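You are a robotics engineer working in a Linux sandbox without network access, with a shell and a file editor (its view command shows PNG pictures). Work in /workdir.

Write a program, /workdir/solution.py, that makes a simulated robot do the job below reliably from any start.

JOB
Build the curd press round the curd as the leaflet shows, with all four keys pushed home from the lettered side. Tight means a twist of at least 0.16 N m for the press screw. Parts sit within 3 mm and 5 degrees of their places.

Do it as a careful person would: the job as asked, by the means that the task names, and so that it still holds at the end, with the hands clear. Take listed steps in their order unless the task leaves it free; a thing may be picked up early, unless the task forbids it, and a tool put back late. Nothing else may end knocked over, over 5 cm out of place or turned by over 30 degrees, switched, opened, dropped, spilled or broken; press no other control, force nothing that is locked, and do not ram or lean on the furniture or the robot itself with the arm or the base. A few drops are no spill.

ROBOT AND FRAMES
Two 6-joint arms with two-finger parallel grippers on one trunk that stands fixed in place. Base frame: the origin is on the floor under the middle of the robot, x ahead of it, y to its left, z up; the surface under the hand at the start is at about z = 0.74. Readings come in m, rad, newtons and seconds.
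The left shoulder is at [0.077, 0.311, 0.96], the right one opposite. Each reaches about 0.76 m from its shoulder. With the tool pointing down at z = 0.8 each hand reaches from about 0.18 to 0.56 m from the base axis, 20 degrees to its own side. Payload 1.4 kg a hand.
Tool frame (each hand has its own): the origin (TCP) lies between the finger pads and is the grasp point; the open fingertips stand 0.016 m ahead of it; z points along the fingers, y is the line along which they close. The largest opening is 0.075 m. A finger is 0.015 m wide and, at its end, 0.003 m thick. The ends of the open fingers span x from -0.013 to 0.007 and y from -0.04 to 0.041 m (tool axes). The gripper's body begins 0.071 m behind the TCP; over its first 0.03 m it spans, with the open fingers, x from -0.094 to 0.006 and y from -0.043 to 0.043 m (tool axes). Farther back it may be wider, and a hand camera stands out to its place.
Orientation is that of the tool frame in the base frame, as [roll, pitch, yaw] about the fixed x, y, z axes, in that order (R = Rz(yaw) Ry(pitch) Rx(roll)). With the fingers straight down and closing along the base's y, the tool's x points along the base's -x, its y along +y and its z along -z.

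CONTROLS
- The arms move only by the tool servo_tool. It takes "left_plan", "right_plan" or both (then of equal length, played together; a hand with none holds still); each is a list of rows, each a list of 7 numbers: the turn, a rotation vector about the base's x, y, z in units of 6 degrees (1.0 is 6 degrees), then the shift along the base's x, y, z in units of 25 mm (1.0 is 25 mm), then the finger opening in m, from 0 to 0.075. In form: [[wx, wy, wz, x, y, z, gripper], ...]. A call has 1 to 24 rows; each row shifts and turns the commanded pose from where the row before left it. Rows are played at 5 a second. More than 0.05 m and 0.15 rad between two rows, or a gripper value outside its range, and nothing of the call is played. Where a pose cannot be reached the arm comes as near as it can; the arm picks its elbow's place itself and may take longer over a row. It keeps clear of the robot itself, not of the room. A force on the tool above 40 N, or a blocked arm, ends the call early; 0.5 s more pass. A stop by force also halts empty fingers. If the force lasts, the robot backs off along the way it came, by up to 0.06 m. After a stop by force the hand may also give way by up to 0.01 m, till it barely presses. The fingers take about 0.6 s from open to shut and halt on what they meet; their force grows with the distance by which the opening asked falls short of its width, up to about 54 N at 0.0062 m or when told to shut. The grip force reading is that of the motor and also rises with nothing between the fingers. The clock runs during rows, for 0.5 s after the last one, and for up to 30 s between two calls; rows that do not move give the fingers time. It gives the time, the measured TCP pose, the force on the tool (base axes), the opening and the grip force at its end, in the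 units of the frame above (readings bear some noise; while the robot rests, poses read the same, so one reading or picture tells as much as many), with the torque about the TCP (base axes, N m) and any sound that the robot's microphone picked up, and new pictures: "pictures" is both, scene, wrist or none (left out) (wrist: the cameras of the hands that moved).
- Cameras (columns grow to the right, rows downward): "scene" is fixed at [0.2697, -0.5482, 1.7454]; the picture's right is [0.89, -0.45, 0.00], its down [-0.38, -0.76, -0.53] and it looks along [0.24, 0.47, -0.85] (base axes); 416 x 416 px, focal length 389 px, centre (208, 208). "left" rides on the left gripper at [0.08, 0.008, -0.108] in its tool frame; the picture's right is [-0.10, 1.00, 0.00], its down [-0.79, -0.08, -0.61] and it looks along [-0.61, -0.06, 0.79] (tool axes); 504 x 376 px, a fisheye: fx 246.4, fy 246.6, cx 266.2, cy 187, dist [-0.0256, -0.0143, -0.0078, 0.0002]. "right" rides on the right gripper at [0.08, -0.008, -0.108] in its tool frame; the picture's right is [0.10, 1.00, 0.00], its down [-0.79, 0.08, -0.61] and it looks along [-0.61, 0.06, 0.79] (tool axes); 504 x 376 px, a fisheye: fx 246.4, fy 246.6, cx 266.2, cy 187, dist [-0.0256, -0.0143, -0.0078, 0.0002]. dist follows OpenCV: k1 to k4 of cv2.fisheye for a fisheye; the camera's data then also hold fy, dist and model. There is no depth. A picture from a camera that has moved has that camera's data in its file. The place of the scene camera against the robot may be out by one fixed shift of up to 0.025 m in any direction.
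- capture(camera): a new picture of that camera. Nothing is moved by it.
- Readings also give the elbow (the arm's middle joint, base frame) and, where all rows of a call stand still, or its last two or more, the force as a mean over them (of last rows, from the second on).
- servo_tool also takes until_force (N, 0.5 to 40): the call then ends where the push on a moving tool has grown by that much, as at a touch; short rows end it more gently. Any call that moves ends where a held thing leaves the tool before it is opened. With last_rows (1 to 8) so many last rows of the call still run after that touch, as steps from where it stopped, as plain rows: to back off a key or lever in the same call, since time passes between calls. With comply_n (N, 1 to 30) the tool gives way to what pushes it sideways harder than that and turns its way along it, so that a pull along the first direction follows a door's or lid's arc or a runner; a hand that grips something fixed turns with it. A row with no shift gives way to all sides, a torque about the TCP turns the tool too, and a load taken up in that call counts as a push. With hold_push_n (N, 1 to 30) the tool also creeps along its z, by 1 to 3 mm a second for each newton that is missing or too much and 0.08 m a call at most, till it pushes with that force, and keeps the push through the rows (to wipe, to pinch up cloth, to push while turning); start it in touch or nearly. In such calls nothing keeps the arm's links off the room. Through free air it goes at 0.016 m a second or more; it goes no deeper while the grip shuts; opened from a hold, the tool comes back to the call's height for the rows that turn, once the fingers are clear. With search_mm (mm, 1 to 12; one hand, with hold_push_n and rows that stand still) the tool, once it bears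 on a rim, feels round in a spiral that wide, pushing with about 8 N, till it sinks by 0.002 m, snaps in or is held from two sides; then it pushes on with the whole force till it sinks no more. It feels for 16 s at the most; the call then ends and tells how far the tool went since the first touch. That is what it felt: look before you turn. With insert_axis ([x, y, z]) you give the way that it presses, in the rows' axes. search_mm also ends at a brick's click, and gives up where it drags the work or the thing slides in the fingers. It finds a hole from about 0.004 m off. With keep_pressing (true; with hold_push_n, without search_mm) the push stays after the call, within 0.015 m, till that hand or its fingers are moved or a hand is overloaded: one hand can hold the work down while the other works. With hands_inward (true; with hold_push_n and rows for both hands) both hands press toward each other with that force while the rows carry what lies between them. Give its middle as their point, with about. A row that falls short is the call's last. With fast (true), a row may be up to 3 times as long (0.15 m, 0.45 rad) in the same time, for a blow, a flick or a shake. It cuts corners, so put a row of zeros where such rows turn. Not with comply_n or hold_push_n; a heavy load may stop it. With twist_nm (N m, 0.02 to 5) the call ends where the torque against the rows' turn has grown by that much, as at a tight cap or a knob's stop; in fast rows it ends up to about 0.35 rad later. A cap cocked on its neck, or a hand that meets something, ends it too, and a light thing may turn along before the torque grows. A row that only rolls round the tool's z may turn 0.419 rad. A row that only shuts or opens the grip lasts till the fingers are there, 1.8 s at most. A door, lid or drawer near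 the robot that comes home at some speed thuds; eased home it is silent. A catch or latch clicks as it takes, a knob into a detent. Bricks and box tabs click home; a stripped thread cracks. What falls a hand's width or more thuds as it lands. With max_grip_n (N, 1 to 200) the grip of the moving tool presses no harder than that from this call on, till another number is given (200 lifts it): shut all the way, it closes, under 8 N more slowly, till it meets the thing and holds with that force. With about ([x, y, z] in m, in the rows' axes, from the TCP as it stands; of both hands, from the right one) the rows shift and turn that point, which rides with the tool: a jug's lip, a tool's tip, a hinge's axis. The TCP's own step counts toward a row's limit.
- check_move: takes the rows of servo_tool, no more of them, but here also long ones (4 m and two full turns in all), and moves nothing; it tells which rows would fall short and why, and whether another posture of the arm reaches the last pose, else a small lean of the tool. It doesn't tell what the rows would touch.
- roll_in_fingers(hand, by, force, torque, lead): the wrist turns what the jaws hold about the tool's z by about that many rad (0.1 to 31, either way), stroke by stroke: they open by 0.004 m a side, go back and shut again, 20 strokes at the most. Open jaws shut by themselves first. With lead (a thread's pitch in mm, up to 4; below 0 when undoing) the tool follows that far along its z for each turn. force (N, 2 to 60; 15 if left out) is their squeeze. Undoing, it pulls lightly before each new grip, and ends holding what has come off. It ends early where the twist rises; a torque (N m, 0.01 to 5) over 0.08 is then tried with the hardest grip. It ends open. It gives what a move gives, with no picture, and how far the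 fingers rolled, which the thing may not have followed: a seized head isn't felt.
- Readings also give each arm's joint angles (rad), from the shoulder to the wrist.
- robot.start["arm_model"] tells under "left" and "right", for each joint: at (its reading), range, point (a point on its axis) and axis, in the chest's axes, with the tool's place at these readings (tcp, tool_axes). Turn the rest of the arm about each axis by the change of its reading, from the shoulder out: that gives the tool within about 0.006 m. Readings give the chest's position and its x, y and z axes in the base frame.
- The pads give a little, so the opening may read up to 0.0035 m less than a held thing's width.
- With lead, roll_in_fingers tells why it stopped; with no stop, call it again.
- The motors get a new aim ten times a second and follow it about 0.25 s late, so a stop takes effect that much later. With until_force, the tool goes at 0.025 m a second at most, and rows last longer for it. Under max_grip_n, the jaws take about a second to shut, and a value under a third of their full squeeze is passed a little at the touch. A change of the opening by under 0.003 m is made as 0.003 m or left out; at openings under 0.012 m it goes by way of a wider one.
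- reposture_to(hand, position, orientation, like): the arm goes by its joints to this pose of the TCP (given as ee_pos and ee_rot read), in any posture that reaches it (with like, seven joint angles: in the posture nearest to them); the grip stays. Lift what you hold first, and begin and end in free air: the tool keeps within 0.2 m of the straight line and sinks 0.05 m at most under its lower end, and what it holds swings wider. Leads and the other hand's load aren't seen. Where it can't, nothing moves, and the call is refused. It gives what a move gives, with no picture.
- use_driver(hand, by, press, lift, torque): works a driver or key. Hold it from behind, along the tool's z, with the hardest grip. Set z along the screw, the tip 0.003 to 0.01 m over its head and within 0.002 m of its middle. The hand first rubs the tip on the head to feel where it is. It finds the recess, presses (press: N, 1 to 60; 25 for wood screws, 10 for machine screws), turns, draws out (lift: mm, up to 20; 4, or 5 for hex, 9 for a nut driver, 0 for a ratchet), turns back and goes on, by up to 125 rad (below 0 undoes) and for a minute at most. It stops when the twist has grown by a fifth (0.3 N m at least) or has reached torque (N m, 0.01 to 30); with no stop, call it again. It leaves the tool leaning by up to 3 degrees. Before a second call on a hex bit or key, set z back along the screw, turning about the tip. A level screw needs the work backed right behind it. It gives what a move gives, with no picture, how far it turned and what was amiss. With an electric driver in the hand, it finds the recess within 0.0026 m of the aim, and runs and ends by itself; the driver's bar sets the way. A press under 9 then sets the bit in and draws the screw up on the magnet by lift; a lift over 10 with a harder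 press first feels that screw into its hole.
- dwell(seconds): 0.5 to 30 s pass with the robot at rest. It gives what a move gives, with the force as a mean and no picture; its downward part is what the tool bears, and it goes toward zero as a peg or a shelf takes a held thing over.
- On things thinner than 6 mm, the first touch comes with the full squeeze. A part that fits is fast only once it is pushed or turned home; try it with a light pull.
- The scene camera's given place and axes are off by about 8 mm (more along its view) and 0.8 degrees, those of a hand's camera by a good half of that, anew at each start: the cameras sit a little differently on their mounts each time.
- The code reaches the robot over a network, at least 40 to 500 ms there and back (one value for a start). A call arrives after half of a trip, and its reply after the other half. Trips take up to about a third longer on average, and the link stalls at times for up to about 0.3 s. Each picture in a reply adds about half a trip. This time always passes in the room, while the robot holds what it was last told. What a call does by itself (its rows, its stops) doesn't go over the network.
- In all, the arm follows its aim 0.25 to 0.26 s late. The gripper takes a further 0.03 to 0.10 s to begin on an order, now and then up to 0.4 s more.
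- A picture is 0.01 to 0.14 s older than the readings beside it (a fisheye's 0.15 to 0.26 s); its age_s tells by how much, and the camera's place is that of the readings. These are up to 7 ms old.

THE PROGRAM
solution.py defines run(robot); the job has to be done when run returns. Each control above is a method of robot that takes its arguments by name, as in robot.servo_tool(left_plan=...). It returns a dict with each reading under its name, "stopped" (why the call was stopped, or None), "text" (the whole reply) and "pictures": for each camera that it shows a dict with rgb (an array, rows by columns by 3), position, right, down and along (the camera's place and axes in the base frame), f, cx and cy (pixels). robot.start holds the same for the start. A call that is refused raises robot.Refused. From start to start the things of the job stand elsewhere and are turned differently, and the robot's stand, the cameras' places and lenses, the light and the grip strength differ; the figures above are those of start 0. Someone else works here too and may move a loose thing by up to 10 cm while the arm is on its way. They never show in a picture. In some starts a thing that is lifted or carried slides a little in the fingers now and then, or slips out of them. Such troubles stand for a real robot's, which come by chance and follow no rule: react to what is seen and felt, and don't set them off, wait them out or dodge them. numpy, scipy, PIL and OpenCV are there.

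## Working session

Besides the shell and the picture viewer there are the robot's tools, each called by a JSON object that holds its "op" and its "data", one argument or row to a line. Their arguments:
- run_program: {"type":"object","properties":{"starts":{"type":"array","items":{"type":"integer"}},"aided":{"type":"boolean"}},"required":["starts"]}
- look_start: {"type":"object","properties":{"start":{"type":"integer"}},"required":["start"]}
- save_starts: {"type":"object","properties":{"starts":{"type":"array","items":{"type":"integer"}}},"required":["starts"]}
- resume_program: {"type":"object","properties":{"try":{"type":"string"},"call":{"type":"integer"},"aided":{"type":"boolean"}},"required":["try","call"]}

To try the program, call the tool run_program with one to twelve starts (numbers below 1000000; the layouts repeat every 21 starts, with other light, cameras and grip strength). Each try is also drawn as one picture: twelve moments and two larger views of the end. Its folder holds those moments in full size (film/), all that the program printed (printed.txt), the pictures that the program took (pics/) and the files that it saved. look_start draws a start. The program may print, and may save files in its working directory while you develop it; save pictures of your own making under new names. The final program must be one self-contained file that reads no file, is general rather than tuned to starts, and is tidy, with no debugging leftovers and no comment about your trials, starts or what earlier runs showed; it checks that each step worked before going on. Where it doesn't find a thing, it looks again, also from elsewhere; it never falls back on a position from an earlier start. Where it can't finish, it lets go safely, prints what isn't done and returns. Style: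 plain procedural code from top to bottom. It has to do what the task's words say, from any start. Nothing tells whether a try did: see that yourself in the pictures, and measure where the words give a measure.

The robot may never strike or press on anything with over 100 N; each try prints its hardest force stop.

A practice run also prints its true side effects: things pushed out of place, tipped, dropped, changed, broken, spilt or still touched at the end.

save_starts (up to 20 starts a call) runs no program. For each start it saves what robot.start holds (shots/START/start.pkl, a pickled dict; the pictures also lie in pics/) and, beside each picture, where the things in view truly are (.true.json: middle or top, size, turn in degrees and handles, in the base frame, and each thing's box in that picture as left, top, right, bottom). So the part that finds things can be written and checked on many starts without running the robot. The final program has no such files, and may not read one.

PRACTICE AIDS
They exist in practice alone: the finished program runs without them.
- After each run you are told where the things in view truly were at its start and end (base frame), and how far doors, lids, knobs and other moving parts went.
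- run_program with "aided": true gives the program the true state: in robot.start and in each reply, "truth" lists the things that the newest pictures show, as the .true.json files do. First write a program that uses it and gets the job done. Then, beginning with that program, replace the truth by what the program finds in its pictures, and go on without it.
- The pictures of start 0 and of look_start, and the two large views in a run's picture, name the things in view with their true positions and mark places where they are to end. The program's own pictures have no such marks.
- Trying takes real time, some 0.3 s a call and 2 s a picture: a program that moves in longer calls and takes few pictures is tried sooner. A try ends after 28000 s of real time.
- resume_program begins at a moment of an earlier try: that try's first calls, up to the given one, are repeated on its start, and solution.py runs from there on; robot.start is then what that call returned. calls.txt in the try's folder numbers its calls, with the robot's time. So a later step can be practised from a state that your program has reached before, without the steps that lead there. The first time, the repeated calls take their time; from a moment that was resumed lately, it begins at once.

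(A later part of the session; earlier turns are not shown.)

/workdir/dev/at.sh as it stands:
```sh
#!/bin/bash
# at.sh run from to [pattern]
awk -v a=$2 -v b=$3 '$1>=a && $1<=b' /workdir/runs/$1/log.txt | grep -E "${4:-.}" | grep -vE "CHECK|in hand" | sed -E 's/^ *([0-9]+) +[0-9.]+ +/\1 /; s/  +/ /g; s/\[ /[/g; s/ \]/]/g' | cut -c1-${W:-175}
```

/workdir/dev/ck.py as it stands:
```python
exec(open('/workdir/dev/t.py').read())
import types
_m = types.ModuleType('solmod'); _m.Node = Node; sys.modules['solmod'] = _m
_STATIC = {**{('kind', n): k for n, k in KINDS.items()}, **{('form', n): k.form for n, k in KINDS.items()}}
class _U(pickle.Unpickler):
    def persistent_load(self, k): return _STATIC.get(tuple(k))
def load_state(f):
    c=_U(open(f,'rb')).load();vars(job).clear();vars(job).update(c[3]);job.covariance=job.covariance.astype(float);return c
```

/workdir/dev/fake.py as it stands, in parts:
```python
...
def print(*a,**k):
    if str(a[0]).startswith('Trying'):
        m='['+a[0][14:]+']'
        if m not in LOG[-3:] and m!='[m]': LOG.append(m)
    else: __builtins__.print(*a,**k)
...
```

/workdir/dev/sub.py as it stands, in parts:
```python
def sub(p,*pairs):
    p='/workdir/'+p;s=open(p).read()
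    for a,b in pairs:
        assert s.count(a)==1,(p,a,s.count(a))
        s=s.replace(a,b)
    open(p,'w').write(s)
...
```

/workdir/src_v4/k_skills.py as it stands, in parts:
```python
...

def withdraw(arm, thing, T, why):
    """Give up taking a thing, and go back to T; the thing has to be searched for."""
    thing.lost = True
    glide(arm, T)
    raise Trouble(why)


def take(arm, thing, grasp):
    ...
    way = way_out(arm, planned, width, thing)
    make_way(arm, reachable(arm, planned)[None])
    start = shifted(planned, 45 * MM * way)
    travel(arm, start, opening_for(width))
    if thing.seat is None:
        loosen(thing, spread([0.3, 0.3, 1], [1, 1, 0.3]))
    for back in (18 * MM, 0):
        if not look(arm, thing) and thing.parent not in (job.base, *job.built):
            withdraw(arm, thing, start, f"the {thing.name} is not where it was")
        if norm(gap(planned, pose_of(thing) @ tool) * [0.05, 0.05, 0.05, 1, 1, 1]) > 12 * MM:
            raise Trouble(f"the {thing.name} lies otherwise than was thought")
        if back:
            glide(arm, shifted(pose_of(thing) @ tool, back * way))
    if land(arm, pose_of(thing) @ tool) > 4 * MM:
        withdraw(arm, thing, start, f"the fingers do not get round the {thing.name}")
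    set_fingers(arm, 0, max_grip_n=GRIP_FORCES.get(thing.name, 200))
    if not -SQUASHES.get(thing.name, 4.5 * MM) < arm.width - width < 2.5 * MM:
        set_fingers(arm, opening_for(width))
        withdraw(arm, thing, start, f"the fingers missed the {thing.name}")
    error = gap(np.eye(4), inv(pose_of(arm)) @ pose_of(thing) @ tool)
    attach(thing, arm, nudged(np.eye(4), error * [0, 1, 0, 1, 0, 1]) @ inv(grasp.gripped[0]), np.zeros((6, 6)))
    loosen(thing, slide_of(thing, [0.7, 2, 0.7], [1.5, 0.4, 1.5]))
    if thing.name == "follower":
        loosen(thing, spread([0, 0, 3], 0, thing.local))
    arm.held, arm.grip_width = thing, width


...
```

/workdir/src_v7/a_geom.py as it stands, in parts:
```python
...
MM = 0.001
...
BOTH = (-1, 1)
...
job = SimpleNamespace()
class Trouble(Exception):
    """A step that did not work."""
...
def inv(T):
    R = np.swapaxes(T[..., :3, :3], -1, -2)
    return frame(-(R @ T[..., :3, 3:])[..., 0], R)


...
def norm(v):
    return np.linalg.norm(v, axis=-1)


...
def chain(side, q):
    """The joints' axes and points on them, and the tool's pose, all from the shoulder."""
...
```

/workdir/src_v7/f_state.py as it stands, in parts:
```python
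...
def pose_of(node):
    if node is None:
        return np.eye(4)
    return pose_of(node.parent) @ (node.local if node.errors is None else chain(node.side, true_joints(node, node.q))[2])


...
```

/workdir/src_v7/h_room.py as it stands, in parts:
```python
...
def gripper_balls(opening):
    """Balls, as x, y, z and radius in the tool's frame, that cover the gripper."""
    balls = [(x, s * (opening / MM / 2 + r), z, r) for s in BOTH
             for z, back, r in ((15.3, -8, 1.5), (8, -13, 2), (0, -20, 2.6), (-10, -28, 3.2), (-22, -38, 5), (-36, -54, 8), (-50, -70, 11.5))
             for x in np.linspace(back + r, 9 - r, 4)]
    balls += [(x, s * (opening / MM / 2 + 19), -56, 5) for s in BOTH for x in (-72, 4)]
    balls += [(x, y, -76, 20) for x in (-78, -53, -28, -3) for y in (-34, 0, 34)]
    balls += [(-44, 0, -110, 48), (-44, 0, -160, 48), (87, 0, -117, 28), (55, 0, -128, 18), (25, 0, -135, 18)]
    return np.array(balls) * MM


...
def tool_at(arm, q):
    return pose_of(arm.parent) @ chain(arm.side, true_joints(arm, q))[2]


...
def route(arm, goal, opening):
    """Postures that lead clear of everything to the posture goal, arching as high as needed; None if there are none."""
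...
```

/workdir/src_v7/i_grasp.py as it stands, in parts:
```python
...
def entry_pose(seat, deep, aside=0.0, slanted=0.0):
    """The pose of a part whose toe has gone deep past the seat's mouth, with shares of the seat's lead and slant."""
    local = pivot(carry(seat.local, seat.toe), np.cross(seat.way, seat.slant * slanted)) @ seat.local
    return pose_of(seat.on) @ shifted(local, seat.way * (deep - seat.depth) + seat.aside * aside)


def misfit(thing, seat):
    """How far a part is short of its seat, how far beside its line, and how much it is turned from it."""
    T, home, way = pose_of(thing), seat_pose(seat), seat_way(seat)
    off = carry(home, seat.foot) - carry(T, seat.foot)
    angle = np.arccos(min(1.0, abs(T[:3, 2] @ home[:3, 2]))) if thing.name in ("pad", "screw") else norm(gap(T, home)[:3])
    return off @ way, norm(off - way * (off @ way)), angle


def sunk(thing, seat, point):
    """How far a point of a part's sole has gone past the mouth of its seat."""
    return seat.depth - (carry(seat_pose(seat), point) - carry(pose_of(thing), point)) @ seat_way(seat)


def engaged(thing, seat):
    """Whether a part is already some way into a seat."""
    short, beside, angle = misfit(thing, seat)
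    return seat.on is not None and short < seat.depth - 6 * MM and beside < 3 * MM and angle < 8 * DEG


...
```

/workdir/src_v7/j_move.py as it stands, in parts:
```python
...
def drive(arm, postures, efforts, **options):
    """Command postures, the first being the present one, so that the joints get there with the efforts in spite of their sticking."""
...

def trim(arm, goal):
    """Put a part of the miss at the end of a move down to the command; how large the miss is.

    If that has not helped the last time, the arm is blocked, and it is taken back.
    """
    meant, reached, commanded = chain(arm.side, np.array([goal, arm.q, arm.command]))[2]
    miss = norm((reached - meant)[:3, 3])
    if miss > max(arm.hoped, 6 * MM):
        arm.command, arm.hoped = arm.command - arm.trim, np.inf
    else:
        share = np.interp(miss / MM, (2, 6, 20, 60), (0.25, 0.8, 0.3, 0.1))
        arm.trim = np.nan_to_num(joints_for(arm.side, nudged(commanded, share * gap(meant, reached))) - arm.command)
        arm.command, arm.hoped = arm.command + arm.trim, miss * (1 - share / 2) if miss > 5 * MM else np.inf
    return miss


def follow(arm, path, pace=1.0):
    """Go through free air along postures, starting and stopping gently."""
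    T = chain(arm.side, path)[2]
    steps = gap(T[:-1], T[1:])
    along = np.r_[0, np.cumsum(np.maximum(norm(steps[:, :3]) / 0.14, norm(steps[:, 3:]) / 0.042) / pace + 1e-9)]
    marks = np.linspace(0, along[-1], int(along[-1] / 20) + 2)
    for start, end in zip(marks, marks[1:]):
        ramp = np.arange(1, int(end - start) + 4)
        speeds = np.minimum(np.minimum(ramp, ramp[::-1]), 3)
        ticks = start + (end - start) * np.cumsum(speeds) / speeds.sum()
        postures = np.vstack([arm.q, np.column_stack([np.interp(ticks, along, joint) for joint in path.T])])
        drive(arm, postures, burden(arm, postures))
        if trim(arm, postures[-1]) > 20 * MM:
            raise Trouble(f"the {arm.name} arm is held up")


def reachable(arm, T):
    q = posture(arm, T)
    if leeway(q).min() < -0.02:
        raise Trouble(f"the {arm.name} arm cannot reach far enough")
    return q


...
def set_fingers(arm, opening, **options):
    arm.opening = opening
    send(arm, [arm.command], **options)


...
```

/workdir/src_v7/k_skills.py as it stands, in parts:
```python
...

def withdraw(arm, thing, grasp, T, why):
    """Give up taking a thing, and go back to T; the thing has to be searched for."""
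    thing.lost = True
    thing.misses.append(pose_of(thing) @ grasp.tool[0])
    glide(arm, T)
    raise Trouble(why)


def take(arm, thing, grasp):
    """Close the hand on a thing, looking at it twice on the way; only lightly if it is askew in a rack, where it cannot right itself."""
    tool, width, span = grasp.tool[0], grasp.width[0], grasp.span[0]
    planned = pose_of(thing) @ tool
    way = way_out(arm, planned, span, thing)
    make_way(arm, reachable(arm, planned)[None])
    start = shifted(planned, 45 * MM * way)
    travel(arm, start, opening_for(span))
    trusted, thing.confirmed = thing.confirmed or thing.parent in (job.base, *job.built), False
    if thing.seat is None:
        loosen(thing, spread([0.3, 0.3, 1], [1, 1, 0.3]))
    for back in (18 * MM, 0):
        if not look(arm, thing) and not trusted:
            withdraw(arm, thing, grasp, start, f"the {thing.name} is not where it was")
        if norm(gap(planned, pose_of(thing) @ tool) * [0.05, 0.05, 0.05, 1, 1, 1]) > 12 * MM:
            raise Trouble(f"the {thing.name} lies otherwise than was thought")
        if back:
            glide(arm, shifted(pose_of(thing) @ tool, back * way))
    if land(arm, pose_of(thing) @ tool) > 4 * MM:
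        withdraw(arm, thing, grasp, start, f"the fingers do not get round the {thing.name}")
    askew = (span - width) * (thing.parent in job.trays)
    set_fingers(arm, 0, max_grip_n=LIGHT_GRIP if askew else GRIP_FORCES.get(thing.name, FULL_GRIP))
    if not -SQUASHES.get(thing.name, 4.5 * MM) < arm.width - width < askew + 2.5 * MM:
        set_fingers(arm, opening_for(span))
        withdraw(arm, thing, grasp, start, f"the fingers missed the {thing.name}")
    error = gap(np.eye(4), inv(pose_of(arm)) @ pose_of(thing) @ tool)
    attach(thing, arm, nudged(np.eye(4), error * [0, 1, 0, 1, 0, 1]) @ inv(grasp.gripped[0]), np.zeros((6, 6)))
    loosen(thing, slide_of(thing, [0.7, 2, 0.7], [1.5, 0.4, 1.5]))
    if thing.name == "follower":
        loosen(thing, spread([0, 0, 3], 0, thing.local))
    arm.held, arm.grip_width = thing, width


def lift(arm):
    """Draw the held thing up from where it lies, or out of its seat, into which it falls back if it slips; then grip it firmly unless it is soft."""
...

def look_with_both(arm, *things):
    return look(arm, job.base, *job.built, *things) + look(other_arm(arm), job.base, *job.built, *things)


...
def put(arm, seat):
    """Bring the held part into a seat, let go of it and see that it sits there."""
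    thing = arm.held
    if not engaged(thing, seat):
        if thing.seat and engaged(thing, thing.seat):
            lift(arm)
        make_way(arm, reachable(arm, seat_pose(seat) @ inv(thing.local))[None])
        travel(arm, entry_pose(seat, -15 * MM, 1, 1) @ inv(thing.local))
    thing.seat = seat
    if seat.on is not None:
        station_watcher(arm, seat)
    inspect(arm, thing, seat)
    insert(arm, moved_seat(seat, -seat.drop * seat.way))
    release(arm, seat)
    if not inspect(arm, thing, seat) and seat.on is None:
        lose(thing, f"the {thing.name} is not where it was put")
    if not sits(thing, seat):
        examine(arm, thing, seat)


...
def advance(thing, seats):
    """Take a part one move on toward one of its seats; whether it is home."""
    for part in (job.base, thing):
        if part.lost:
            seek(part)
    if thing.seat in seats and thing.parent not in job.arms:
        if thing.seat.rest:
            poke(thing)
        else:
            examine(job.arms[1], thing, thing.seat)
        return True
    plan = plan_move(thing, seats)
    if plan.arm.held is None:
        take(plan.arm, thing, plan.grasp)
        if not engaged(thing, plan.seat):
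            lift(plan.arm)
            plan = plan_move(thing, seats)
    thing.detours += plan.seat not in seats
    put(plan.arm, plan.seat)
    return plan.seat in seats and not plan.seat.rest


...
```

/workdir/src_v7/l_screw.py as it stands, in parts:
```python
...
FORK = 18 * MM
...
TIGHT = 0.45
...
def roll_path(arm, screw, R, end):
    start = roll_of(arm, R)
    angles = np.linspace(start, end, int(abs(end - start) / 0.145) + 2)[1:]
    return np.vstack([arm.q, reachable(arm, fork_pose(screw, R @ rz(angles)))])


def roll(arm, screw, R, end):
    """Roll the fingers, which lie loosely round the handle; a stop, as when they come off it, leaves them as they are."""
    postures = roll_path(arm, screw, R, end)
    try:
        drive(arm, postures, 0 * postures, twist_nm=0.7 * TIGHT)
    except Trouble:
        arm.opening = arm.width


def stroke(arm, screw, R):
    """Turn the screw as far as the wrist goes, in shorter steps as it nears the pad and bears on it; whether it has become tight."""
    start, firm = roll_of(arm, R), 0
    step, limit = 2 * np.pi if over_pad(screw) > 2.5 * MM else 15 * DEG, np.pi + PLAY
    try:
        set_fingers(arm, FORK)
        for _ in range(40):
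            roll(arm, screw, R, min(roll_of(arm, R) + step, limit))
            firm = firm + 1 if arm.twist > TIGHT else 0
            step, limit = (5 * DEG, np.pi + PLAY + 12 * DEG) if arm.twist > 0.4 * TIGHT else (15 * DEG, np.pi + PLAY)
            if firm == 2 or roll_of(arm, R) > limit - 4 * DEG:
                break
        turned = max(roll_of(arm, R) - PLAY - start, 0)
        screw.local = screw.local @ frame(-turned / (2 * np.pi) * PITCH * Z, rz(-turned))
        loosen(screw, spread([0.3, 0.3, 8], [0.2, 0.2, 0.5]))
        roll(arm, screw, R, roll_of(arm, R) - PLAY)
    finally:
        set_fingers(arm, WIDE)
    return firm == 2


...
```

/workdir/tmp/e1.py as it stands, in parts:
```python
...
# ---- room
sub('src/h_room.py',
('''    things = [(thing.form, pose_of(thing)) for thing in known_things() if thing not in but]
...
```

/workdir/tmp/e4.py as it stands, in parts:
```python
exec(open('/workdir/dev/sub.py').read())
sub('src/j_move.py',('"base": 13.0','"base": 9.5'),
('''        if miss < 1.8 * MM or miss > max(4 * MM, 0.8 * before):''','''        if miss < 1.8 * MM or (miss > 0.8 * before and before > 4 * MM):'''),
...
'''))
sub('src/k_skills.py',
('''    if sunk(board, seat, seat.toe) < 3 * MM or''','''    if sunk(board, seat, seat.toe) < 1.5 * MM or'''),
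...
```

```bash
cd /workdir; ls runs/027_start54/ck_02[89]*; sed -n '284,290p' runs/027_start54/calls.txt; W=170 dev/at.sh 027_start54 288 300; cat > tmp/q.py <<'EOF'
exec(open('/workdir/dev/ck.py').read())
np.set_printoptions(precision=2,suppress=True,linewidth=200)
for c in (286,287):
    load_state(f'/workdir/runs/027_start54/ck_{c:04d}.pkl')
    arm=job.arms[0];t=arm.held;seat=t.seat
    print('q',arm.q,'cmd-read',arm.command-arm.read,'tool',pose_of(arm)[:3,3]/MM,'cmd',tool_at(arm,arm.command)[:3,3]/MM, misfit(t,seat),engaged(t,seat))
    goal=reachable(arm,entry_pose(seat,-15*MM,1,1)@inv(t.local));p=route(arm,goal,arm.width)
    print(goal,len(p));print((tool_at(arm,p)[::3,:3,3]/MM).round().tolist())
EOF
python3 tmp/q.py
```

```text
runs/027_start54/ck_0286.pkl
runs/027_start54/ck_0287.pkl
284 579.2 s servo_tool
285 581.5 s servo_tool
286 586.2 s servo_tool
287 591.0 s servo_tool
288 595.8 s servo_tool
289 599.7 s servo_tool
290 599.9 s capture
288 move l at [405. 6. 891.] len 66 err [-16.3 7.8 -5.6] w 30.5
289 move r at [509. -130. 961.] len 394 err [-1.2 -1.5 -2.4] w 75.0
290 look l base 0.92/647/1 d0.5,0.1 | follow 0.82/833/1 d0.2,0.3 T [-9.9 1.4 90.5] est [-9.7 2.1 90.9] tilt 9 yaw 0.0
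291 look r base 0.85/576/0 d0.2,0.1 | follow 0.65/328/5 d0.6,0.4 T [-9.9 1.4 90.5] est [-9.7 2.2 91.4] tilt 9 yaw 0.0
292 move l at [410. 4. 884.] len 13 err [-10.5 6. -3.2] w 30.5
293 look l base 0.91/694/1 d0.4,0.1 | follow 0.72/813/1 d0.1,0.2 T [-8.9 1.7 84.5] est [-9. 1.6 84.6] tilt 8 yaw 0.0
294 look r base 0.85/577/1 d0.1,0.0 | follow 0.68/332/3 d0.4,0.2 T [-8.9 1.7 84.5] est [-9. 1.6 84.9] tilt 8 yaw 0.0
295 move l at [421. -1. 883.] len 12 err [-0.3 0.9 -3.5] w 30.5
296 look l base 0.90/643/4 d1.4,0.2 | follow 0.73/835/1 d0.1,0.2 T [-0.2 -0.1 82.5] est [0.5 -0.3 83.3] tilt 7 yaw 0.0
297 look r base 0.81/602/2 d0.2,0.1 | follow 0.71/340/2 d0.5,0.1 T [-0.2 -0.1 82.5] est [0.4 -0.4 83.7] tilt 7 yaw 0.0
298 move l at [423. -4. 886.] len 4 err [1.5 -2.5 -1.2] w 30.5
299 look l base 0.88/806/6 d1.3,0.2 | follow 0.76/834/1 d0.1,0.2 T [3.5 -2.3 85.5] est [3.6 -2.1 85.8] tilt 7 yaw 0.0
300 look r base 0.83/591/1 d0.3,0.0 | follow 0.69/345/1 d0.3,0.2 T [3.5 -2.3 85.5] est [3.6 -2.1 86.] tilt 7 yaw 0.0
q [ 0.81  0.81  1.14  1.16  1.57 -1.61] cmd-read [ 0. -0.  0. -0.  0.  0.] tool [415.35  -0.13 862.73] cmd [415.59   0.08 862.91] (np.float64(-0.00021837126680271954), np.float64(0.005492508733502579), np.float64(0.021162179508442545)) False
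[ 0.79  0.69  1.21  1.1   1.53 -1.62] 21
[[415.0, -0.0, 863.0], [416.0, -0.0, 864.0], [416.0, -1.0, 868.0], [418.0, -1.0, 877.0], [419.0, -2.0, 886.0], [420.0, -3.0, 893.0], [421.0, -3.0, 897.0]]
q [ 0.67  0.68  1.25  1.15  1.45 -0.19] cmd-read [ 0.02  0.04 -0.12  0.06  0.05  0.02] tool [371.36  40.58 894.82] cmd [385.57  31.72 905.84] (np.float64(0.03201234802427371), np.float64(0.06460942327315593), np.float64(1.5451394658333473)) False
[ 0.79  0.69  1.21  1.1   1.53 -1.62] 32
[[371.0, 41.0, 895.0], [372.0, 41.0, 895.0], [374.0, 41.0, 896.0], [378.0, 40.0, 898.0], [386.0, 38.0, 902.0], [396.0, 32.0, 906.0], [405.0, 23.0, 911.0], [413.0, 13.0, 915.0], [418.0, 4.0, 915.0], [420.0, -2.0, 911.0], [421.0, -3.0, 901.0]]
```

```bash
cd /workdir; W=170 dev/at.sh 027_start60 725 735; python3 - <<'EOF'
from PIL import Image
a=[Image.open(f'/workdir/runs/027_start60/film/{n}.png').convert('RGB') for n in ('00_0s','11_1590s','06_559s')]
print(a[0].size)
w=a[0].size[0]
ims=[im.crop((int(.3*w),int(.42*w),int(.85*w),int(.9*w))).resize((660,576),Image.LANCZOS) for im in a[:2]]
o=Image.new('RGB',(1320,576));[o.paste(im,(660*i,0)) for i,im in enumerate(ims)];o.point(lambda v:int(255*(v/255)**.55)).save('/workdir/tmp/a.png')
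EOF
```

```text
725 move r at [461. -164. 812.] len 23 err [3.7 6.7 23.7] w 69.3
725 PRINT Trying again: the right arm is held up
725 plan screw right -1.05 direct pt [0. 4. 55.] lean 15 skew 0 seat [469. -2. 888.]
726 move r at [459. -166. 811.] len 6 err [2.9 1.5 -4.2] w 69.9
727 look r screw 0.63/409/0 d0.3,0.1 T?
728 move r at [461. -164. 813.] len 23 err [3.9 6.8 24.1] w 69.3
728 PRINT Trying again: the right arm is held up
728 PRINT The press is not finished: the screw could not be put in its place. Not in place: screw. The screw is not tight.
729 move l at [289. 449. 1004.] len 471 err [-0.5 -1.1 4.3] w 75.0
730 move r at [273. -461. 963.] len 383 err [-16.9 -11.2 -37.1] w 70.1
730 PRINT Trying again: the right arm is held up
731 move r at [277. -458. 970.] len 42 err [-12.9 -8.4 -29.9] w 70.1
731 PRINT Trying again: the right arm is held up
732 move r at [281. -457. 977.] len 34 err [-8.6 -6.9 -22.7] w 70.1
732 PRINT Trying again: the right arm is held up
733 move r at [285. -455. 984.] len 25 err [-5.1 -4.7 -16.] w 70.1
(640, 400)
```

View /workdir/tmp/a.png

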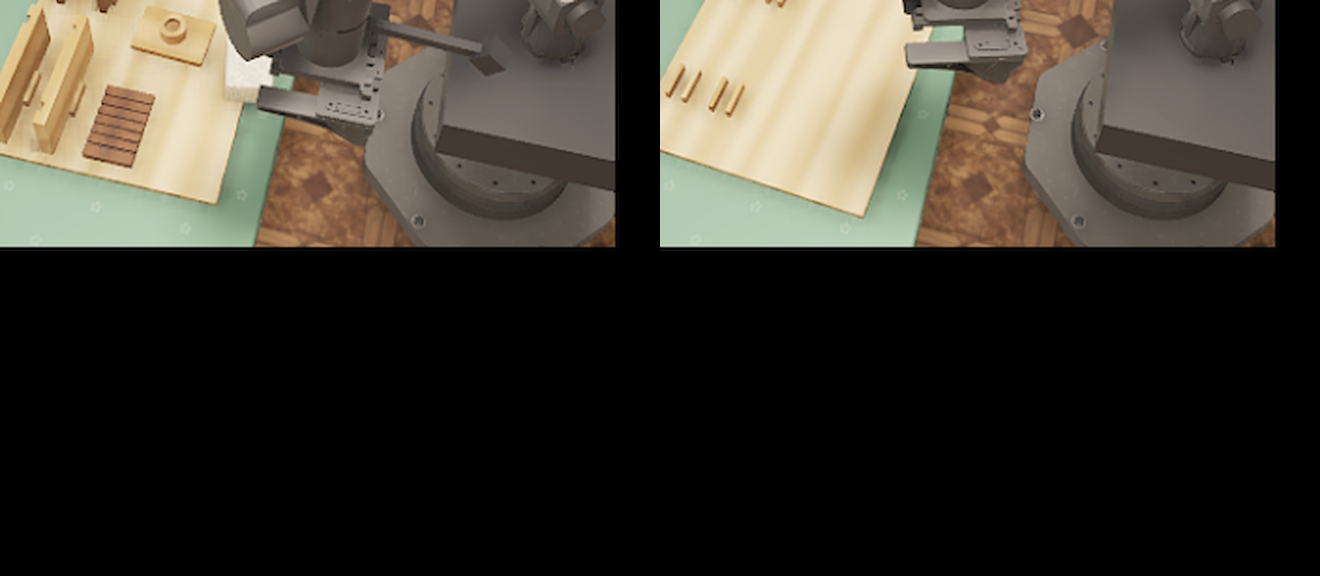

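```bash
cd /workdir; cat > tmp/e.py <<'EOF'
exec(open('dev/sub.py').read())
sub('src/h_room.py',
('''    balls += [(x, s * (opening / MM / 2 + 19), -56, 5) for s in BOTH for x in (-72, 4)]
''','''    balls += [(x, s * (opening / MM / 2 + y), z, 5) for s in BOTH for x, y, z in ((4, 19, -56), (-72, 19, -56), (-92, 19, -65), (-92, 5, -65))]
'''))
sub('src/j_move.py',
('''def trim(arm, goal):
    """Put a part of the miss at the end of a move down to the command; how large the miss is.

    If that has not helped the last time, the arm is blocked, and it is taken back.
    """
    meant, reached, commanded = chain(arm.side, np.array([goal, arm.q, arm.command]))[2]
''','''def trim(arm, start, goal):
    """Put a part of the miss at the end of a move down to the command, unless the arm hardly moved; how large the miss is.

    If that has not helped the last time, the arm is blocked, and it is taken back.
    """
    left, meant, reached, commanded = chain(arm.side, np.array([start, goal, arm.q, arm.command]))[2]
'''),
('''    else:
        share = np.interp(miss / MM''','''    elif miss < max(20 * MM, norm((reached - left)[:3, 3])):
        share = np.interp(miss / MM'''),
('trim(arm, postures[-1])','trim(arm, postures[0], postures[-1])'))
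sub('src/k_skills.py',
('''def withdraw(arm, thing, grasp, T, why):
    """Give up taking a thing, and go back to T; the thing has to be searched for."""
    thing.lost = True
    thing.misses.append(pose_of(thing) @ grasp.tool[0])
''','''def withdraw(arm, thing, T, why):
    """Give up taking a thing, and go back to T; the thing has to be searched for."""
    thing.lost = True
'''),
('''it cannot right itself."""
    tool, width, span = grasp.tool[0], grasp.width[0], grasp.span[0]
    planned = pose_of(thing) @ tool
''','''it cannot right itself.

    The grasp counts as one that has missed till the hand has the thing.
    """
    tool, width, span = grasp.tool[0], grasp.width[0], grasp.span[0]
    planned = pose_of(thing) @ tool
    thing.misses.append(planned)
'''),
('withdraw(arm, thing, grasp, start, f"the {thing.name} is not','withdraw(arm, thing, start, f"the {thing.name} is not'),
('''> 12 * MM:
            raise Trouble(f"the {thing.name} lies''','''> 12 * MM:
            thing.misses.pop()
            raise Trouble(f"the {thing.name} lies'''),
('''@ tool) > 4 * MM:
        withdraw(arm, thing, grasp, start,''','''@ tool) > 4.5 * MM:
        withdraw(arm, thing, start,'''),
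('withdraw(arm, thing, grasp, start, f"the fingers missed the {thing.name}")\n','withdraw(arm, thing, start, f"the fingers missed the {thing.name}")\n    thing.misses.pop()\n'),
('''def look_with_both(''','''def draw_out(arm):
    """Lift the held part if it is still in the mouth of a seat."""
    seat = arm.held.seat
    if seat and sunk(arm.held, seat, seat.sole).max() > -3 * MM:
        lift(arm)


def look_with_both('''),
('''        if thing.seat and engaged(thing, thing.seat):
            lift(arm)
''','''        draw_out(arm)
'''),
('''    for part in (job.base, thing):
''','''    if job.base.lost and thing.parent in job.arms:
        draw_out(thing.parent)
    for part in (job.base, thing):
'''))
sub('src/l_screw.py',
('''def roll(arm, screw, R, end):
    """Roll the fingers, which lie loosely round the handle; a stop, as when they come off it, leaves them as they are."""
    postures = roll_path(arm, screw, R, end)
    try:
        drive(arm, postures, 0 * postures, twist_nm=0.7 * TIGHT)
    except Trouble:
        arm.opening = arm.width
''','''def loosely(move, arm, *arguments, **options):
    """Make a move with the fingers loosely round the handle; a stop, as when they come off it, leaves them as they are."""
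    try:
        move(arm, *arguments, **options)
    except Trouble:
        arm.opening = arm.width


def roll(arm, screw, R, end):
    postures = roll_path(arm, screw, R, end)
    loosely(drive, arm, postures, 0 * postures, twist_nm=0.7 * TIGHT)
'''),
('''        set_fingers(arm, FORK)
        for _ in range(40):
''','''        for _ in range(40):
            if arm.opening > FORK + 3 * MM:
                loosely(set_fingers, arm, FORK)
'''))
EOF
python3 tmp/e.py; sed -n '/^def stroke/,/^def tighten/p' src/l_screw.py; grep -n "trim\|withdraw" dev/fake.py dev/hook.py; W=150 dev/at.sh 027_start52 714 760 | grep -v "look l\| move l"
```

```text
def stroke(arm, screw, R):
    """Turn the screw as far as the wrist goes, in shorter steps as it nears the pad and bears on it; whether it has become tight."""
    start, firm = roll_of(arm, R), 0
    step, limit = 2 * np.pi if over_pad(screw) > 2.5 * MM else 15 * DEG, np.pi + PLAY
    try:
        for _ in range(40):
            if arm.opening > FORK + 3 * MM:
                loosely(set_fingers, arm, FORK)
            roll(arm, screw, R, min(roll_of(arm, R) + step, limit))
            firm = firm + 1 if arm.twist > TIGHT else 0
            step, limit = (5 * DEG, np.pi + PLAY + 12 * DEG) if arm.twist > 0.4 * TIGHT else (15 * DEG, np.pi + PLAY)
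            if firm == 2 or roll_of(arm, R) > limit - 4 * DEG:
                break
        turned = max(roll_of(arm, R) - PLAY - start, 0)
        screw.local = screw.local @ frame(-turned / (2 * np.pi) * PITCH * Z, rz(-turned))
        loosen(screw, spread([0.3, 0.3, 8], [0.2, 0.2, 0.5]))
        roll(arm, screw, R, roll_of(arm, R) - PLAY)
    finally:
        set_fingers(arm, WIDE)
    return firm == 2


def tighten(screw, spare):
714 roll 198 180 180.3 w 18.0 g 2.2 ft [0.05, 0.09, -0.07] [-1.3, -1.6, 0.1] h 8.3
715 fingers r 75.0 -> 75.0 F 0.1 moved [-0.2 -0.1 -2.]
717 move r at [431. -4. 950.] len 2 err [-0.2 0.1 -1.7] w 75.0
718 look r base 0.85/370/3 d0.6,0.1 | screw 0.60/299/2 d0.6,1.8 | screw 0.61/299/1 d0.3,0.1 T [-0.4 0.6 132.5] est [0.2 0.6 130.8] tilt 0 yaw 156.0
720 fingers r 18.0 -> 18.6 F 5.9 moved [-0.1 -1.4 1.3]
721 STOPPED stopped in row 5 (right hand): the held thing left the tool; the commanded pose is now the measured one
721 roll 0 198 24.8 w 18.0 g 2.7 ft [-0.01, -0.01, -0.01] [0.3, 0.6, -0.6] h 8.2
722 roll 25 40 39.4 w 17.7 g 1.4 ft [-0.02, -0.03, 0.03] [-0.7, 0.0, 1.7] h 8.2
723 roll 39 54 54.0 w 17.7 g 1.1 ft [-0.02, 0.0, 0.07] [-1.3, -1.4, 0.1] h 8.2
724 roll 54 69 69.0 w 17.7 g 1.5 ft [-0.05, -0.05, 0.04] [-0.8, 0.3, 0.6] h 8.2
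725 roll 69 84 83.7 w 17.7 g 1.5 ft [-0.07, 0.01, 0.07] [-4.2, -3.4, 0.2] h 8.2
726 roll 84 99 98.2 w 17.7 g 1.5 ft [-0.04, -0.01, 0.04] [-2.4, -0.9, 0.2] h 8.2
727 roll 98 113 112.7 w 18.0 g 2.9 ft [-0.05, 0.04, 0.16] [9.2, 6.0, 4.7] h 8.2
728 roll 113 128 127.4 w 18.0 g 2.3 ft [-0.02, -0.07, 0.03] [2.3, 2.7, 1.4] h 8.2
729 roll 127 142 142.1 w 18.0 g 2.2 ft [-0.06, -0.02, 0.08] [1.7, 2.1, 0.7] h 8.2
730 roll 142 157 157.2 w 18.0 g 3.1 ft [-0.12, -0.01, 0.05] [2.8, 1.8, 2.7] h 8.2
731 roll 157 172 172.0 w 18.3 g 3.9 ft [-0.05, 0.05, 0.08] [3.5, 1.7, 2.0] h 8.2
732 roll 172 187 186.7 w 18.0 g 2.9 ft [-0.08, -0.09, 0.03] [7.6, 5.3, 3.0] h 8.2
733 roll 187 198 198.0 w 18.0 g 2.0 ft [-0.08, 0.0, 0.03] [2.3, 2.1, 1.6] h 8.2
734 roll 198 180 180.5 w 18.0 g 2.6 ft [0.03, 0.02, -0.08] [-1.3, -1.2, 0.9] h 7.2
735 fingers r 75.0 -> 74.7 F 0.1 moved [-1.1 -0.3 -5.8]
737 move r at [431. -4. 950.] len 2 err [-0.4 0.1 -1.1] w 74.7
738 look r base 0.86/251/1 d0.3,0.0 | screw 0.65/299/1 d0.4,0.3 | screw 0.66/299/1 d0.2,0.1 T [-0.6 1.6 131.5] est [0.2 0.5 129.7] tilt 0 yaw -23.0
740 STOPPED stopped in row 1 (right hand): the held thing left the tool; the commanded pose is now the measured one
741 fingers r 75.0 -> 75.0 F 0.0 moved [0. -0.5 0.3]
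741 PRINT Trying again: the right arm was stopped: stopped in row 1 (right hand): the held thing left the tool; the commanded pose is now the measured
741 ===== 18 tighten
742 move r at [430. -3. 978.] len 28 err [-1.4 -0.2 -1.5] w 40.0
744 look r base 0.86/258/1 d0.5,0.0 | uprigh! 0.38/102/4 d0.0,0.0 | screw 0.58/285/9 d0.5,0.4 | screw 0.58/287/2 d0.2,0.2 T [-0.6 1.6 131.5] est [0.3 
746 move r at [432. -2. 950.] len 26 err [0.6 0.8 -0.8] w 40.0
747 fingers r 18.0 -> 18.0 F 0.2 moved [0.2 -1. 0.9]
749 roll 2 198 197.6 w 18.3 g 0.7 ft [-0.06, 0.01, 0.05] [2.3, 1.8, 1.3] h 7.2
750 roll 198 180 180.0 w 18.3 g 1.3 ft [0.01, 0.02, -0.03] [-2.2, -1.9, 0.6] h 6.3
751 fingers r 75.0 -> 74.7 F 0.0 moved [0. 0. 0.]
753 move r at [431. -3. 948.] len 3 err [0. -0.3 -1.8] w 74.7
754 look r base 0.91/211/0 d0.3,0.0 | uprigh! 0.42/94/0 d0.0,0.0 | screw 0.65/401/2 d0.5,6.9 | screw 0.65/401/1 d0.2,0.1 T [-0.6 1.6 130.5] est [0.2 0
756 fingers r 18.0 -> 18.3 F 2.0 moved [0.1 0.3 1.3]
758 roll 0 198 197.6 w 18.0 g 1.1 ft [-0.02, 0.0, 0.04] [0.5, 0.4, 0.6] h 6.4
759 roll 198 180 179.7 w 18.3 g 1.3 ft [0.05, 0.07, -0.01] [-2.3, -2.6, 0.0] h 5.4
760 fingers r 75.0 -> 75.0 F 0.1 moved [0. 0.4 -1.3]
```

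```bash
cd /workdir; cat runs/027_start*/log.txt | grep " roll " | awk '{print $8}' | sort -n | uniq -c | tail -4; (python3 dev/fake.py 18 0 2 4 6 8 10 12 14 16 > tmp/f1.txt 2>&1 &) ; (python3 dev/fake.py 1 3 5 7 9 11 13 15 17 19 > tmp/f2.txt 2>&1 &); for s in 4 27 35 45 52 53 54 55 57 58 59; do echo "== $s $(sed -n '/18 tighten/,$p' runs/027_start$s/log.txt | grep -E "recheck short|look r.*short .* T |===== 1[58]" | awk '/recheck short/ {n=1; next} /===== 15|===== 16/ {printf "POKE "; next} /===== 18/ {printf "| "; next} n==1 {match($0,/T \[[^]]*\]/); printf "%s ", substr($0,RSTART+2,RLENGTH-2); n=0}')"; done
```

```text
      2 20.4
      5 20.5
      2 20.8
      1 21.1
== 4 | [100.2 -11.1 126.6] | [-99.6 -11.3 126.4] | [ 99.7  -9.2 126.6] [-99.8 -10.3 126.4] 
== 27 | [ 99.5 -12.  126.7] [-100.5   -7.8  126.4] | [ 99.5 -12.  126.7] [-100.2   -8.7  126.4] 
== 35 | [100.1 -11.7 126.7] [-100.1  -10.2  126.3] | [100.1 -11.7 126.7] [-100.1  -10.2  126.3] 
== 45 | [100.9  -8.6 126.7] [-99.6 -10.6 126.3] | [100.9  -8.6 126.7] [-99.3 -11.5 126.3] 
== 52 | | | | | | [ 99.5  -9.4 126.7] | [-99.6 -11.1 126.3] | [ 99.3 -12.5 126.7] | [-100.3  -12.4  126.4] 
== 53 | [100.3 -14.8 126.4] | [-100.2   -8.   126.6] | [ 99.7 -13.3 126.4] [-100.2   -8.   126.5] 
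== 54 | [ 99.4 -11.6 126.5] [-100.    -9.1  126.5] | [ 99.4 -11.5 126.5] [-100.    -9.1  126.5] 
== 55 | [ 99.6  -9.7 126.7] [-101.   -10.3  126.3] | [ 98.7 -14.1 126.7] | [-100.7  -11.1  126.3] 
== 57 | [100.1  -9.2 126.8] [-99.5 -11.9 126.3] | [100.1  -9.  126.8] [-100.4  -12.2  126.3] 
== 58 | [101.  -10.3 126.3] [-98.6 -10.1 126.6] | [ 99.9 -10.4 126.4] [-99.5 -11.2 126.5] 
== 59 | [ 99.1  -8.4 126.8] [-100.4  -12.4  126.3] | [ 99.1  -8.8 126.8] [-100.5  -12.5  126.2] 
```

```bash
cd /workdir; grep -l "   truth" runs/*/log.txt | head; f=$(grep -l "   truth" runs/*/log.txt | tail -1); grep -E "   truth| roll " $f | tail -44 | sed -E "s/\('(_?[a-z ]+)', \[([^]]*)\], ([-0-9.]+)\)/\1 \2 \3;/g" | cut -c1-210; W=150 dev/at.sh 027_start55 790 802
```

```text
runs/020_start4/log.txt
 755 1537.9    truth [ base 0.418, 0.002, 0.762 -15.0;, lower 0.419, 0.002, 0.848 -15.0;, t pad 0.419, 0.002, 0.866 -150.0;,  beam 0.418, 0.002, 0.897 -17.0;, screw 0.418, 0.002, 0.909 77.0;]
 756 1540.2 roll 97 107 98.7 w 23.0 g 32.1 ft [-0.11, -0.03, 1.23] [-2.4, -3.6, 2.6] h 0.6
 757 1540.2    truth [ base 0.418, 0.002, 0.762 -15.0;, lower 0.419, 0.002, 0.848 -15.0;, t pad 0.419, 0.002, 0.866 -150.0;,  beam 0.418, 0.002, 0.897 -17.0;, screw 0.418, 0.002, 0.909 77.0;]
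 758 1542.0 roll 99 102 97.4 w 22.7 g 29.2 ft [-0.01, -0.06, 0.69] [-0.9, -1.2, 1.2] h 0.6
 759 1542.0    truth [ base 0.418, 0.002, 0.762 -15.0;, lower 0.419, 0.002, 0.848 -15.0;, t pad 0.419, 0.002, 0.866 -150.0;,  beam 0.418, 0.002, 0.897 -17.0;, screw 0.418, 0.002, 0.909 77.0;]
 760 1544.2 roll 97 107 99.1 w 23.4 g 32.2 ft [-0.09, -0.08, 1.21] [-6.8, -6.1, -1.2] h 0.6
 761 1544.2    truth [ base 0.418, 0.002, 0.762 -15.0;, lower 0.419, 0.002, 0.848 -15.0;, t pad 0.419, 0.002, 0.866 -150.0;,  beam 0.418, 0.002, 0.897 -17.0;, screw 0.418, 0.002, 0.909 77.0;]
 762 1546.0 roll 99 102 98.0 w 22.7 g 30.7 ft [0.07, -0.04, 0.69] [-4.4, -3.2, -1.7] h 0.6
 763 1546.0    truth [ base 0.418, 0.002, 0.762 -15.0;, lower 0.419, 0.002, 0.848 -15.0;, t pad 0.419, 0.002, 0.866 -150.0;,  beam 0.418, 0.002, 0.897 -17.0;, screw 0.418, 0.002, 0.909 77.0;]
 764 1548.0 roll 98 108 99.4 w 23.4 g 33.3 ft [0.03, -0.07, 1.31] [-6.6, -6.3, -0.6] h 0.6
 765 1548.0    truth [ base 0.418, 0.002, 0.762 -15.0;, lower 0.419, 0.002, 0.848 -15.0;, t pad 0.419, 0.002, 0.866 -150.0;,  beam 0.418, 0.002, 0.897 -17.0;, screw 0.418, 0.002, 0.909 77.0;]
 766 1550.0 roll 99 102 98.1 w 22.7 g 30.2 ft [0.04, 0.03, 0.71] [1.9, 1.6, 2.4] h 0.6
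 767 1550.0    truth [ base 0.418, 0.002, 0.762 -15.0;, lower 0.419, 0.002, 0.848 -15.0;, t pad 0.419, 0.002, 0.866 -150.0;,  beam 0.418, 0.002, 0.897 -17.0;, screw 0.418, 0.002, 0.909 77.0;]
 768 1552.2 roll 98 108 99.5 w 23.4 g 32.8 ft [-0.05, -0.08, 1.25] [-1.9, -1.4, 0.4] h 0.6
 769 1552.2    truth [ base 0.418, 0.002, 0.762 -15.0;, lower 0.419, 0.002, 0.848 -15.0;, t pad 0.419, 0.002, 0.866 -150.0;,  beam 0.418, 0.002, 0.897 -17.0;, screw 0.418, 0.002, 0.909 77.0;]
 770 1554.4 roll 99 102 98.2 w 22.7 g 30.2 ft [0.04, 0.1, 0.71] [7.9, 6.9, 5.5] h 0.6
 771 1554.4    truth [ base 0.418, 0.002, 0.762 -15.0;, lower 0.419, 0.002, 0.848 -15.0;, t pad 0.419, 0.002, 0.866 -150.0;,  beam 0.418, 0.002, 0.897 -17.0;, screw 0.418, 0.002, 0.909 77.0;]
 772 1556.6 roll 98 108 99.7 w 23.4 g 33.1 ft [-0.1, -0.05, 1.23] [2.2, 1.4, 3.7] h 0.6
 773 1556.6    truth [ base 0.418, 0.002, 0.762 -15.0;, lower 0.419, 0.002, 0.848 -15.0;, t pad 0.419, 0.002, 0.866 -150.0;,  beam 0.418, 0.002, 0.897 -17.0;, screw 0.418, 0.002, 0.909 77.0;]
 774 1558.7 roll 100 103 98.4 w 22.7 g 30.6 ft [0.04, 0.01, 0.69] [-1.9, -0.7, 0.4] h 0.6
 775 1558.7    truth [ base 0.418, 0.002, 0.762 -15.0;, lower 0.419, 0.002, 0.848 -15.0;, t pad 0.419, 0.002, 0.866 -150.0;,  beam 0.418, 0.002, 0.897 -17.0;, screw 0.418, 0.002, 0.909 77.0;]
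 776 1561.0 roll 98 108 100.0 w 23.4 g 33.9 ft [0.01, -0.03, 1.22] [-1.7, -2.4, -0.6] h 0.6
 777 1561.0    truth [ base 0.418, 0.002, 0.762 -15.0;, lower 0.419, 0.002, 0.848 -15.0;, t pad 0.419, 0.002, 0.866 -150.0;,  beam 0.418, 0.002, 0.897 -17.0;, screw 0.418, 0.002, 0.909 77.0;]
 778 1563.0 roll 100 103 99.0 w 23.0 g 31.4 ft [0.09, 0.09, 0.7] [1.0, 0.0, 2.5] h 0.6
 779 1563.0    truth [ base 0.418, 0.002, 0.762 -15.0;, lower 0.419, 0.002, 0.848 -15.0;, t pad 0.419, 0.002, 0.866 -150.0;,  beam 0.418, 0.002, 0.897 -17.0;, screw 0.418, 0.002, 0.909 77.0;]
 780 1565.1 roll 99 109 100.4 w 23.4 g 34.1 ft [0.0, -0.08, 1.28] [-3.2, -2.6, 1.5] h 0.6
 781 1565.1    truth [ base 0.418, 0.002, 0.762 -15.0;, lower 0.419, 0.002, 0.848 -15.0;, t pad 0.419, 0.002, 0.866 -150.0;,  beam 0.418, 0.002, 0.897 -17.0;, screw 0.418, 0.002, 0.909 77.0;]
 782 1567.1 roll 100 103 99.2 w 23.0 g 30.7 ft [0.02, 0.05, 0.67] [2.3, 2.8, 2.9] h 0.6
 783 1567.1    truth [ base 0.418, 0.002, 0.762 -15.0;, lower 0.419, 0.002, 0.848 -15.0;, t pad 0.419, 0.002, 0.866 -150.0;,  beam 0.418, 0.002, 0.897 -17.0;, screw 0.418, 0.002, 0.909 77.0;]
 784 1569.3 roll 99 109 100.6 w 23.4 g 33.4 ft [-0.03, -0.03, 1.27] [-0.8, -1.2, 1.7] h 0.6
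 785 1569.3    truth [ base 0.418, 0.002, 0.762 -15.0;, lower 0.419, 0.002, 0.848 -15.0;, t pad 0.419, 0.002, 0.866 -150.0;,  beam 0.418, 0.002, 0.897 -17.0;, screw 0.418, 0.002, 0.909 77.0;]
 786 1572.4 roll 101 83 77.9 w 25.0 g 1.1 ft [-0.05, 0.01, 0.05] [7.0, 6.7, 1.8] h 0.1
 793 1587.3 roll 71 81 81.5 w 18.6 g 5.0 ft [-0.04, 0.06, 0.12] [-2.8, -2.4, -0.4] h 0.4
 794 1589.2 roll 81 91 89.5 w 20.5 g 15.6 ft [-0.13, -0.01, 0.52] [-2.0, -1.4, 0.6] h 0.4
 795 1589.2    truth [ base 0.418, 0.002, 0.762 -15.0;, lower 0.419, 0.002, 0.848 -15.0;, t pad 0.419, 0.002, 0.866 -150.0;,  beam 0.418, 0.001, 0.896 -16.0;, screw 0.418, 0.0, 0.909 77.0;]
 796 1591.8 roll 90 100 94.0 w 22.1 g 28.8 ft [-0.26, -0.11, 0.96] [-2.3, -2.1, -0.4] h 0.4
 797 1591.8    truth [ base 0.418, 0.002, 0.762 -15.0;, lower 0.419, 0.002, 0.848 -15.0;, t pad 0.419, 0.002, 0.866 -150.0;,  beam 0.418, 0.001, 0.896 -17.0;, screw 0.418, 0.001, 0.909 77.0;]
 798 1594.1 roll 94 104 96.2 w 23.0 g 33.9 ft [-0.28, -0.1, 1.26] [-1.2, -2.6, -0.1] h 0.4
 799 1594.1    truth [ base 0.418, 0.002, 0.762 -15.0;, lower 0.419, 0.002, 0.848 -15.0;, t pad 0.419, 0.002, 0.866 -150.0;,  beam 0.418, 0.001, 0.897 -17.0;, screw 0.418, 0.001, 0.909 77.0;]
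 800 1596.1 roll 96 99 95.3 w 22.7 g 31.2 ft [-0.2, 0.03, 0.73] [10.1, 10.4, 2.5] h 0.4
 801 1596.1    truth [ base 0.418, 0.002, 0.762 -15.0;, lower 0.419, 0.002, 0.848 -15.0;, t pad 0.419, 0.002, 0.866 -150.0;,  beam 0.418, 0.001, 0.897 -17.0;, screw 0.418, 0.001, 0.909 77.0;]
 802 1598.3 roll 95 105 96.9 w 23.4 g 34.4 ft [-0.15, -0.14, 1.37] [0.3, -1.0, 1.0] h 0.4
 803 1598.3    truth [ base 0.418, 0.002, 0.762 -15.0;, lower 0.419, 0.002, 0.848 -15.0;, t pad 0.419, 0.002, 0.866 -150.0;,  beam 0.418, 0.001, 0.897 -17.0;, screw 0.418, 0.001, 0.909 77.0;]
 804 1600.3 roll 97 100 96.0 w 23.0 g 33.1 ft [-0.06, -0.06, 0.81] [1.0, 0.4, 0.9] h 0.4
790 roll 35 40 36.6 w 20.2 g 15.9 ft [-0.26, 0.1, 0.4] [-2.2, -2.0, 0.0] h 0.5
791 roll 37 42 37.7 w 20.5 g 22.8 ft [-0.33, -0.05, 0.51] [-1.4, -0.9, 0.3] h 0.5
792 roll 38 43 37.9 w 20.5 g 23.0 ft [-0.32, -0.02, 0.67] [-2.9, -3.0, -0.5] h 0.5
793 STOPPED stopped in row 5 (right hand): the held thing left the tool; the commanded pose is now the measured one
793 roll 38 20 21.3 w 15.7 g 49.4 ft [-0.12, 0.47, -0.03] [0.2, -0.2, -0.4] h 0.5
794 fingers r 75.0 -> 74.6 F 0.1 moved [0.1 0.1 -0.2]
795 move r at [417. -6. 973.] len 28 err [2.5 0.7 -0.1] w 74.6
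795 ===== recheck short key
796 move r at [507. -10. 987.] len 93 err [-1. 0.9 -1.5] w 74.6
797 look r base 0.87/604/0 d0.2,0.1 | short 0.70/170/8 d3.6,4.6 T [98.7 -14.1 126.7] est [100.2 -13.7 126.2] tilt 92 yaw -2.0
797 ===== 18 short key
799 move r at [502. -99. 923.] len 108 err [0.6 -0.7 -0.2] w 0.0
800 look r base 0.91/315/0 d0.3,0.1 | uprigh! 0.37/141/2 d0.0,0.0 | short 0.85/222/2 d0.3,1.4 T [98.7 -14. 126.7] est [100.3 -13.6 126.4] tilt 92 yaw 
801 look l base 0.93/624/1 d0.1,0.0 | short 0.75/63/3 d0.5,1.2 T [98.7 -14.1 126.7] est [100.4 -13.7 126.8] tilt 92 yaw -2.0
802 push 1 foot [0.2 7. 2.5] rot [-0.4 -0.2 0.2] toe [0.2 7. 2.5] F [0. 0. 0.]
```

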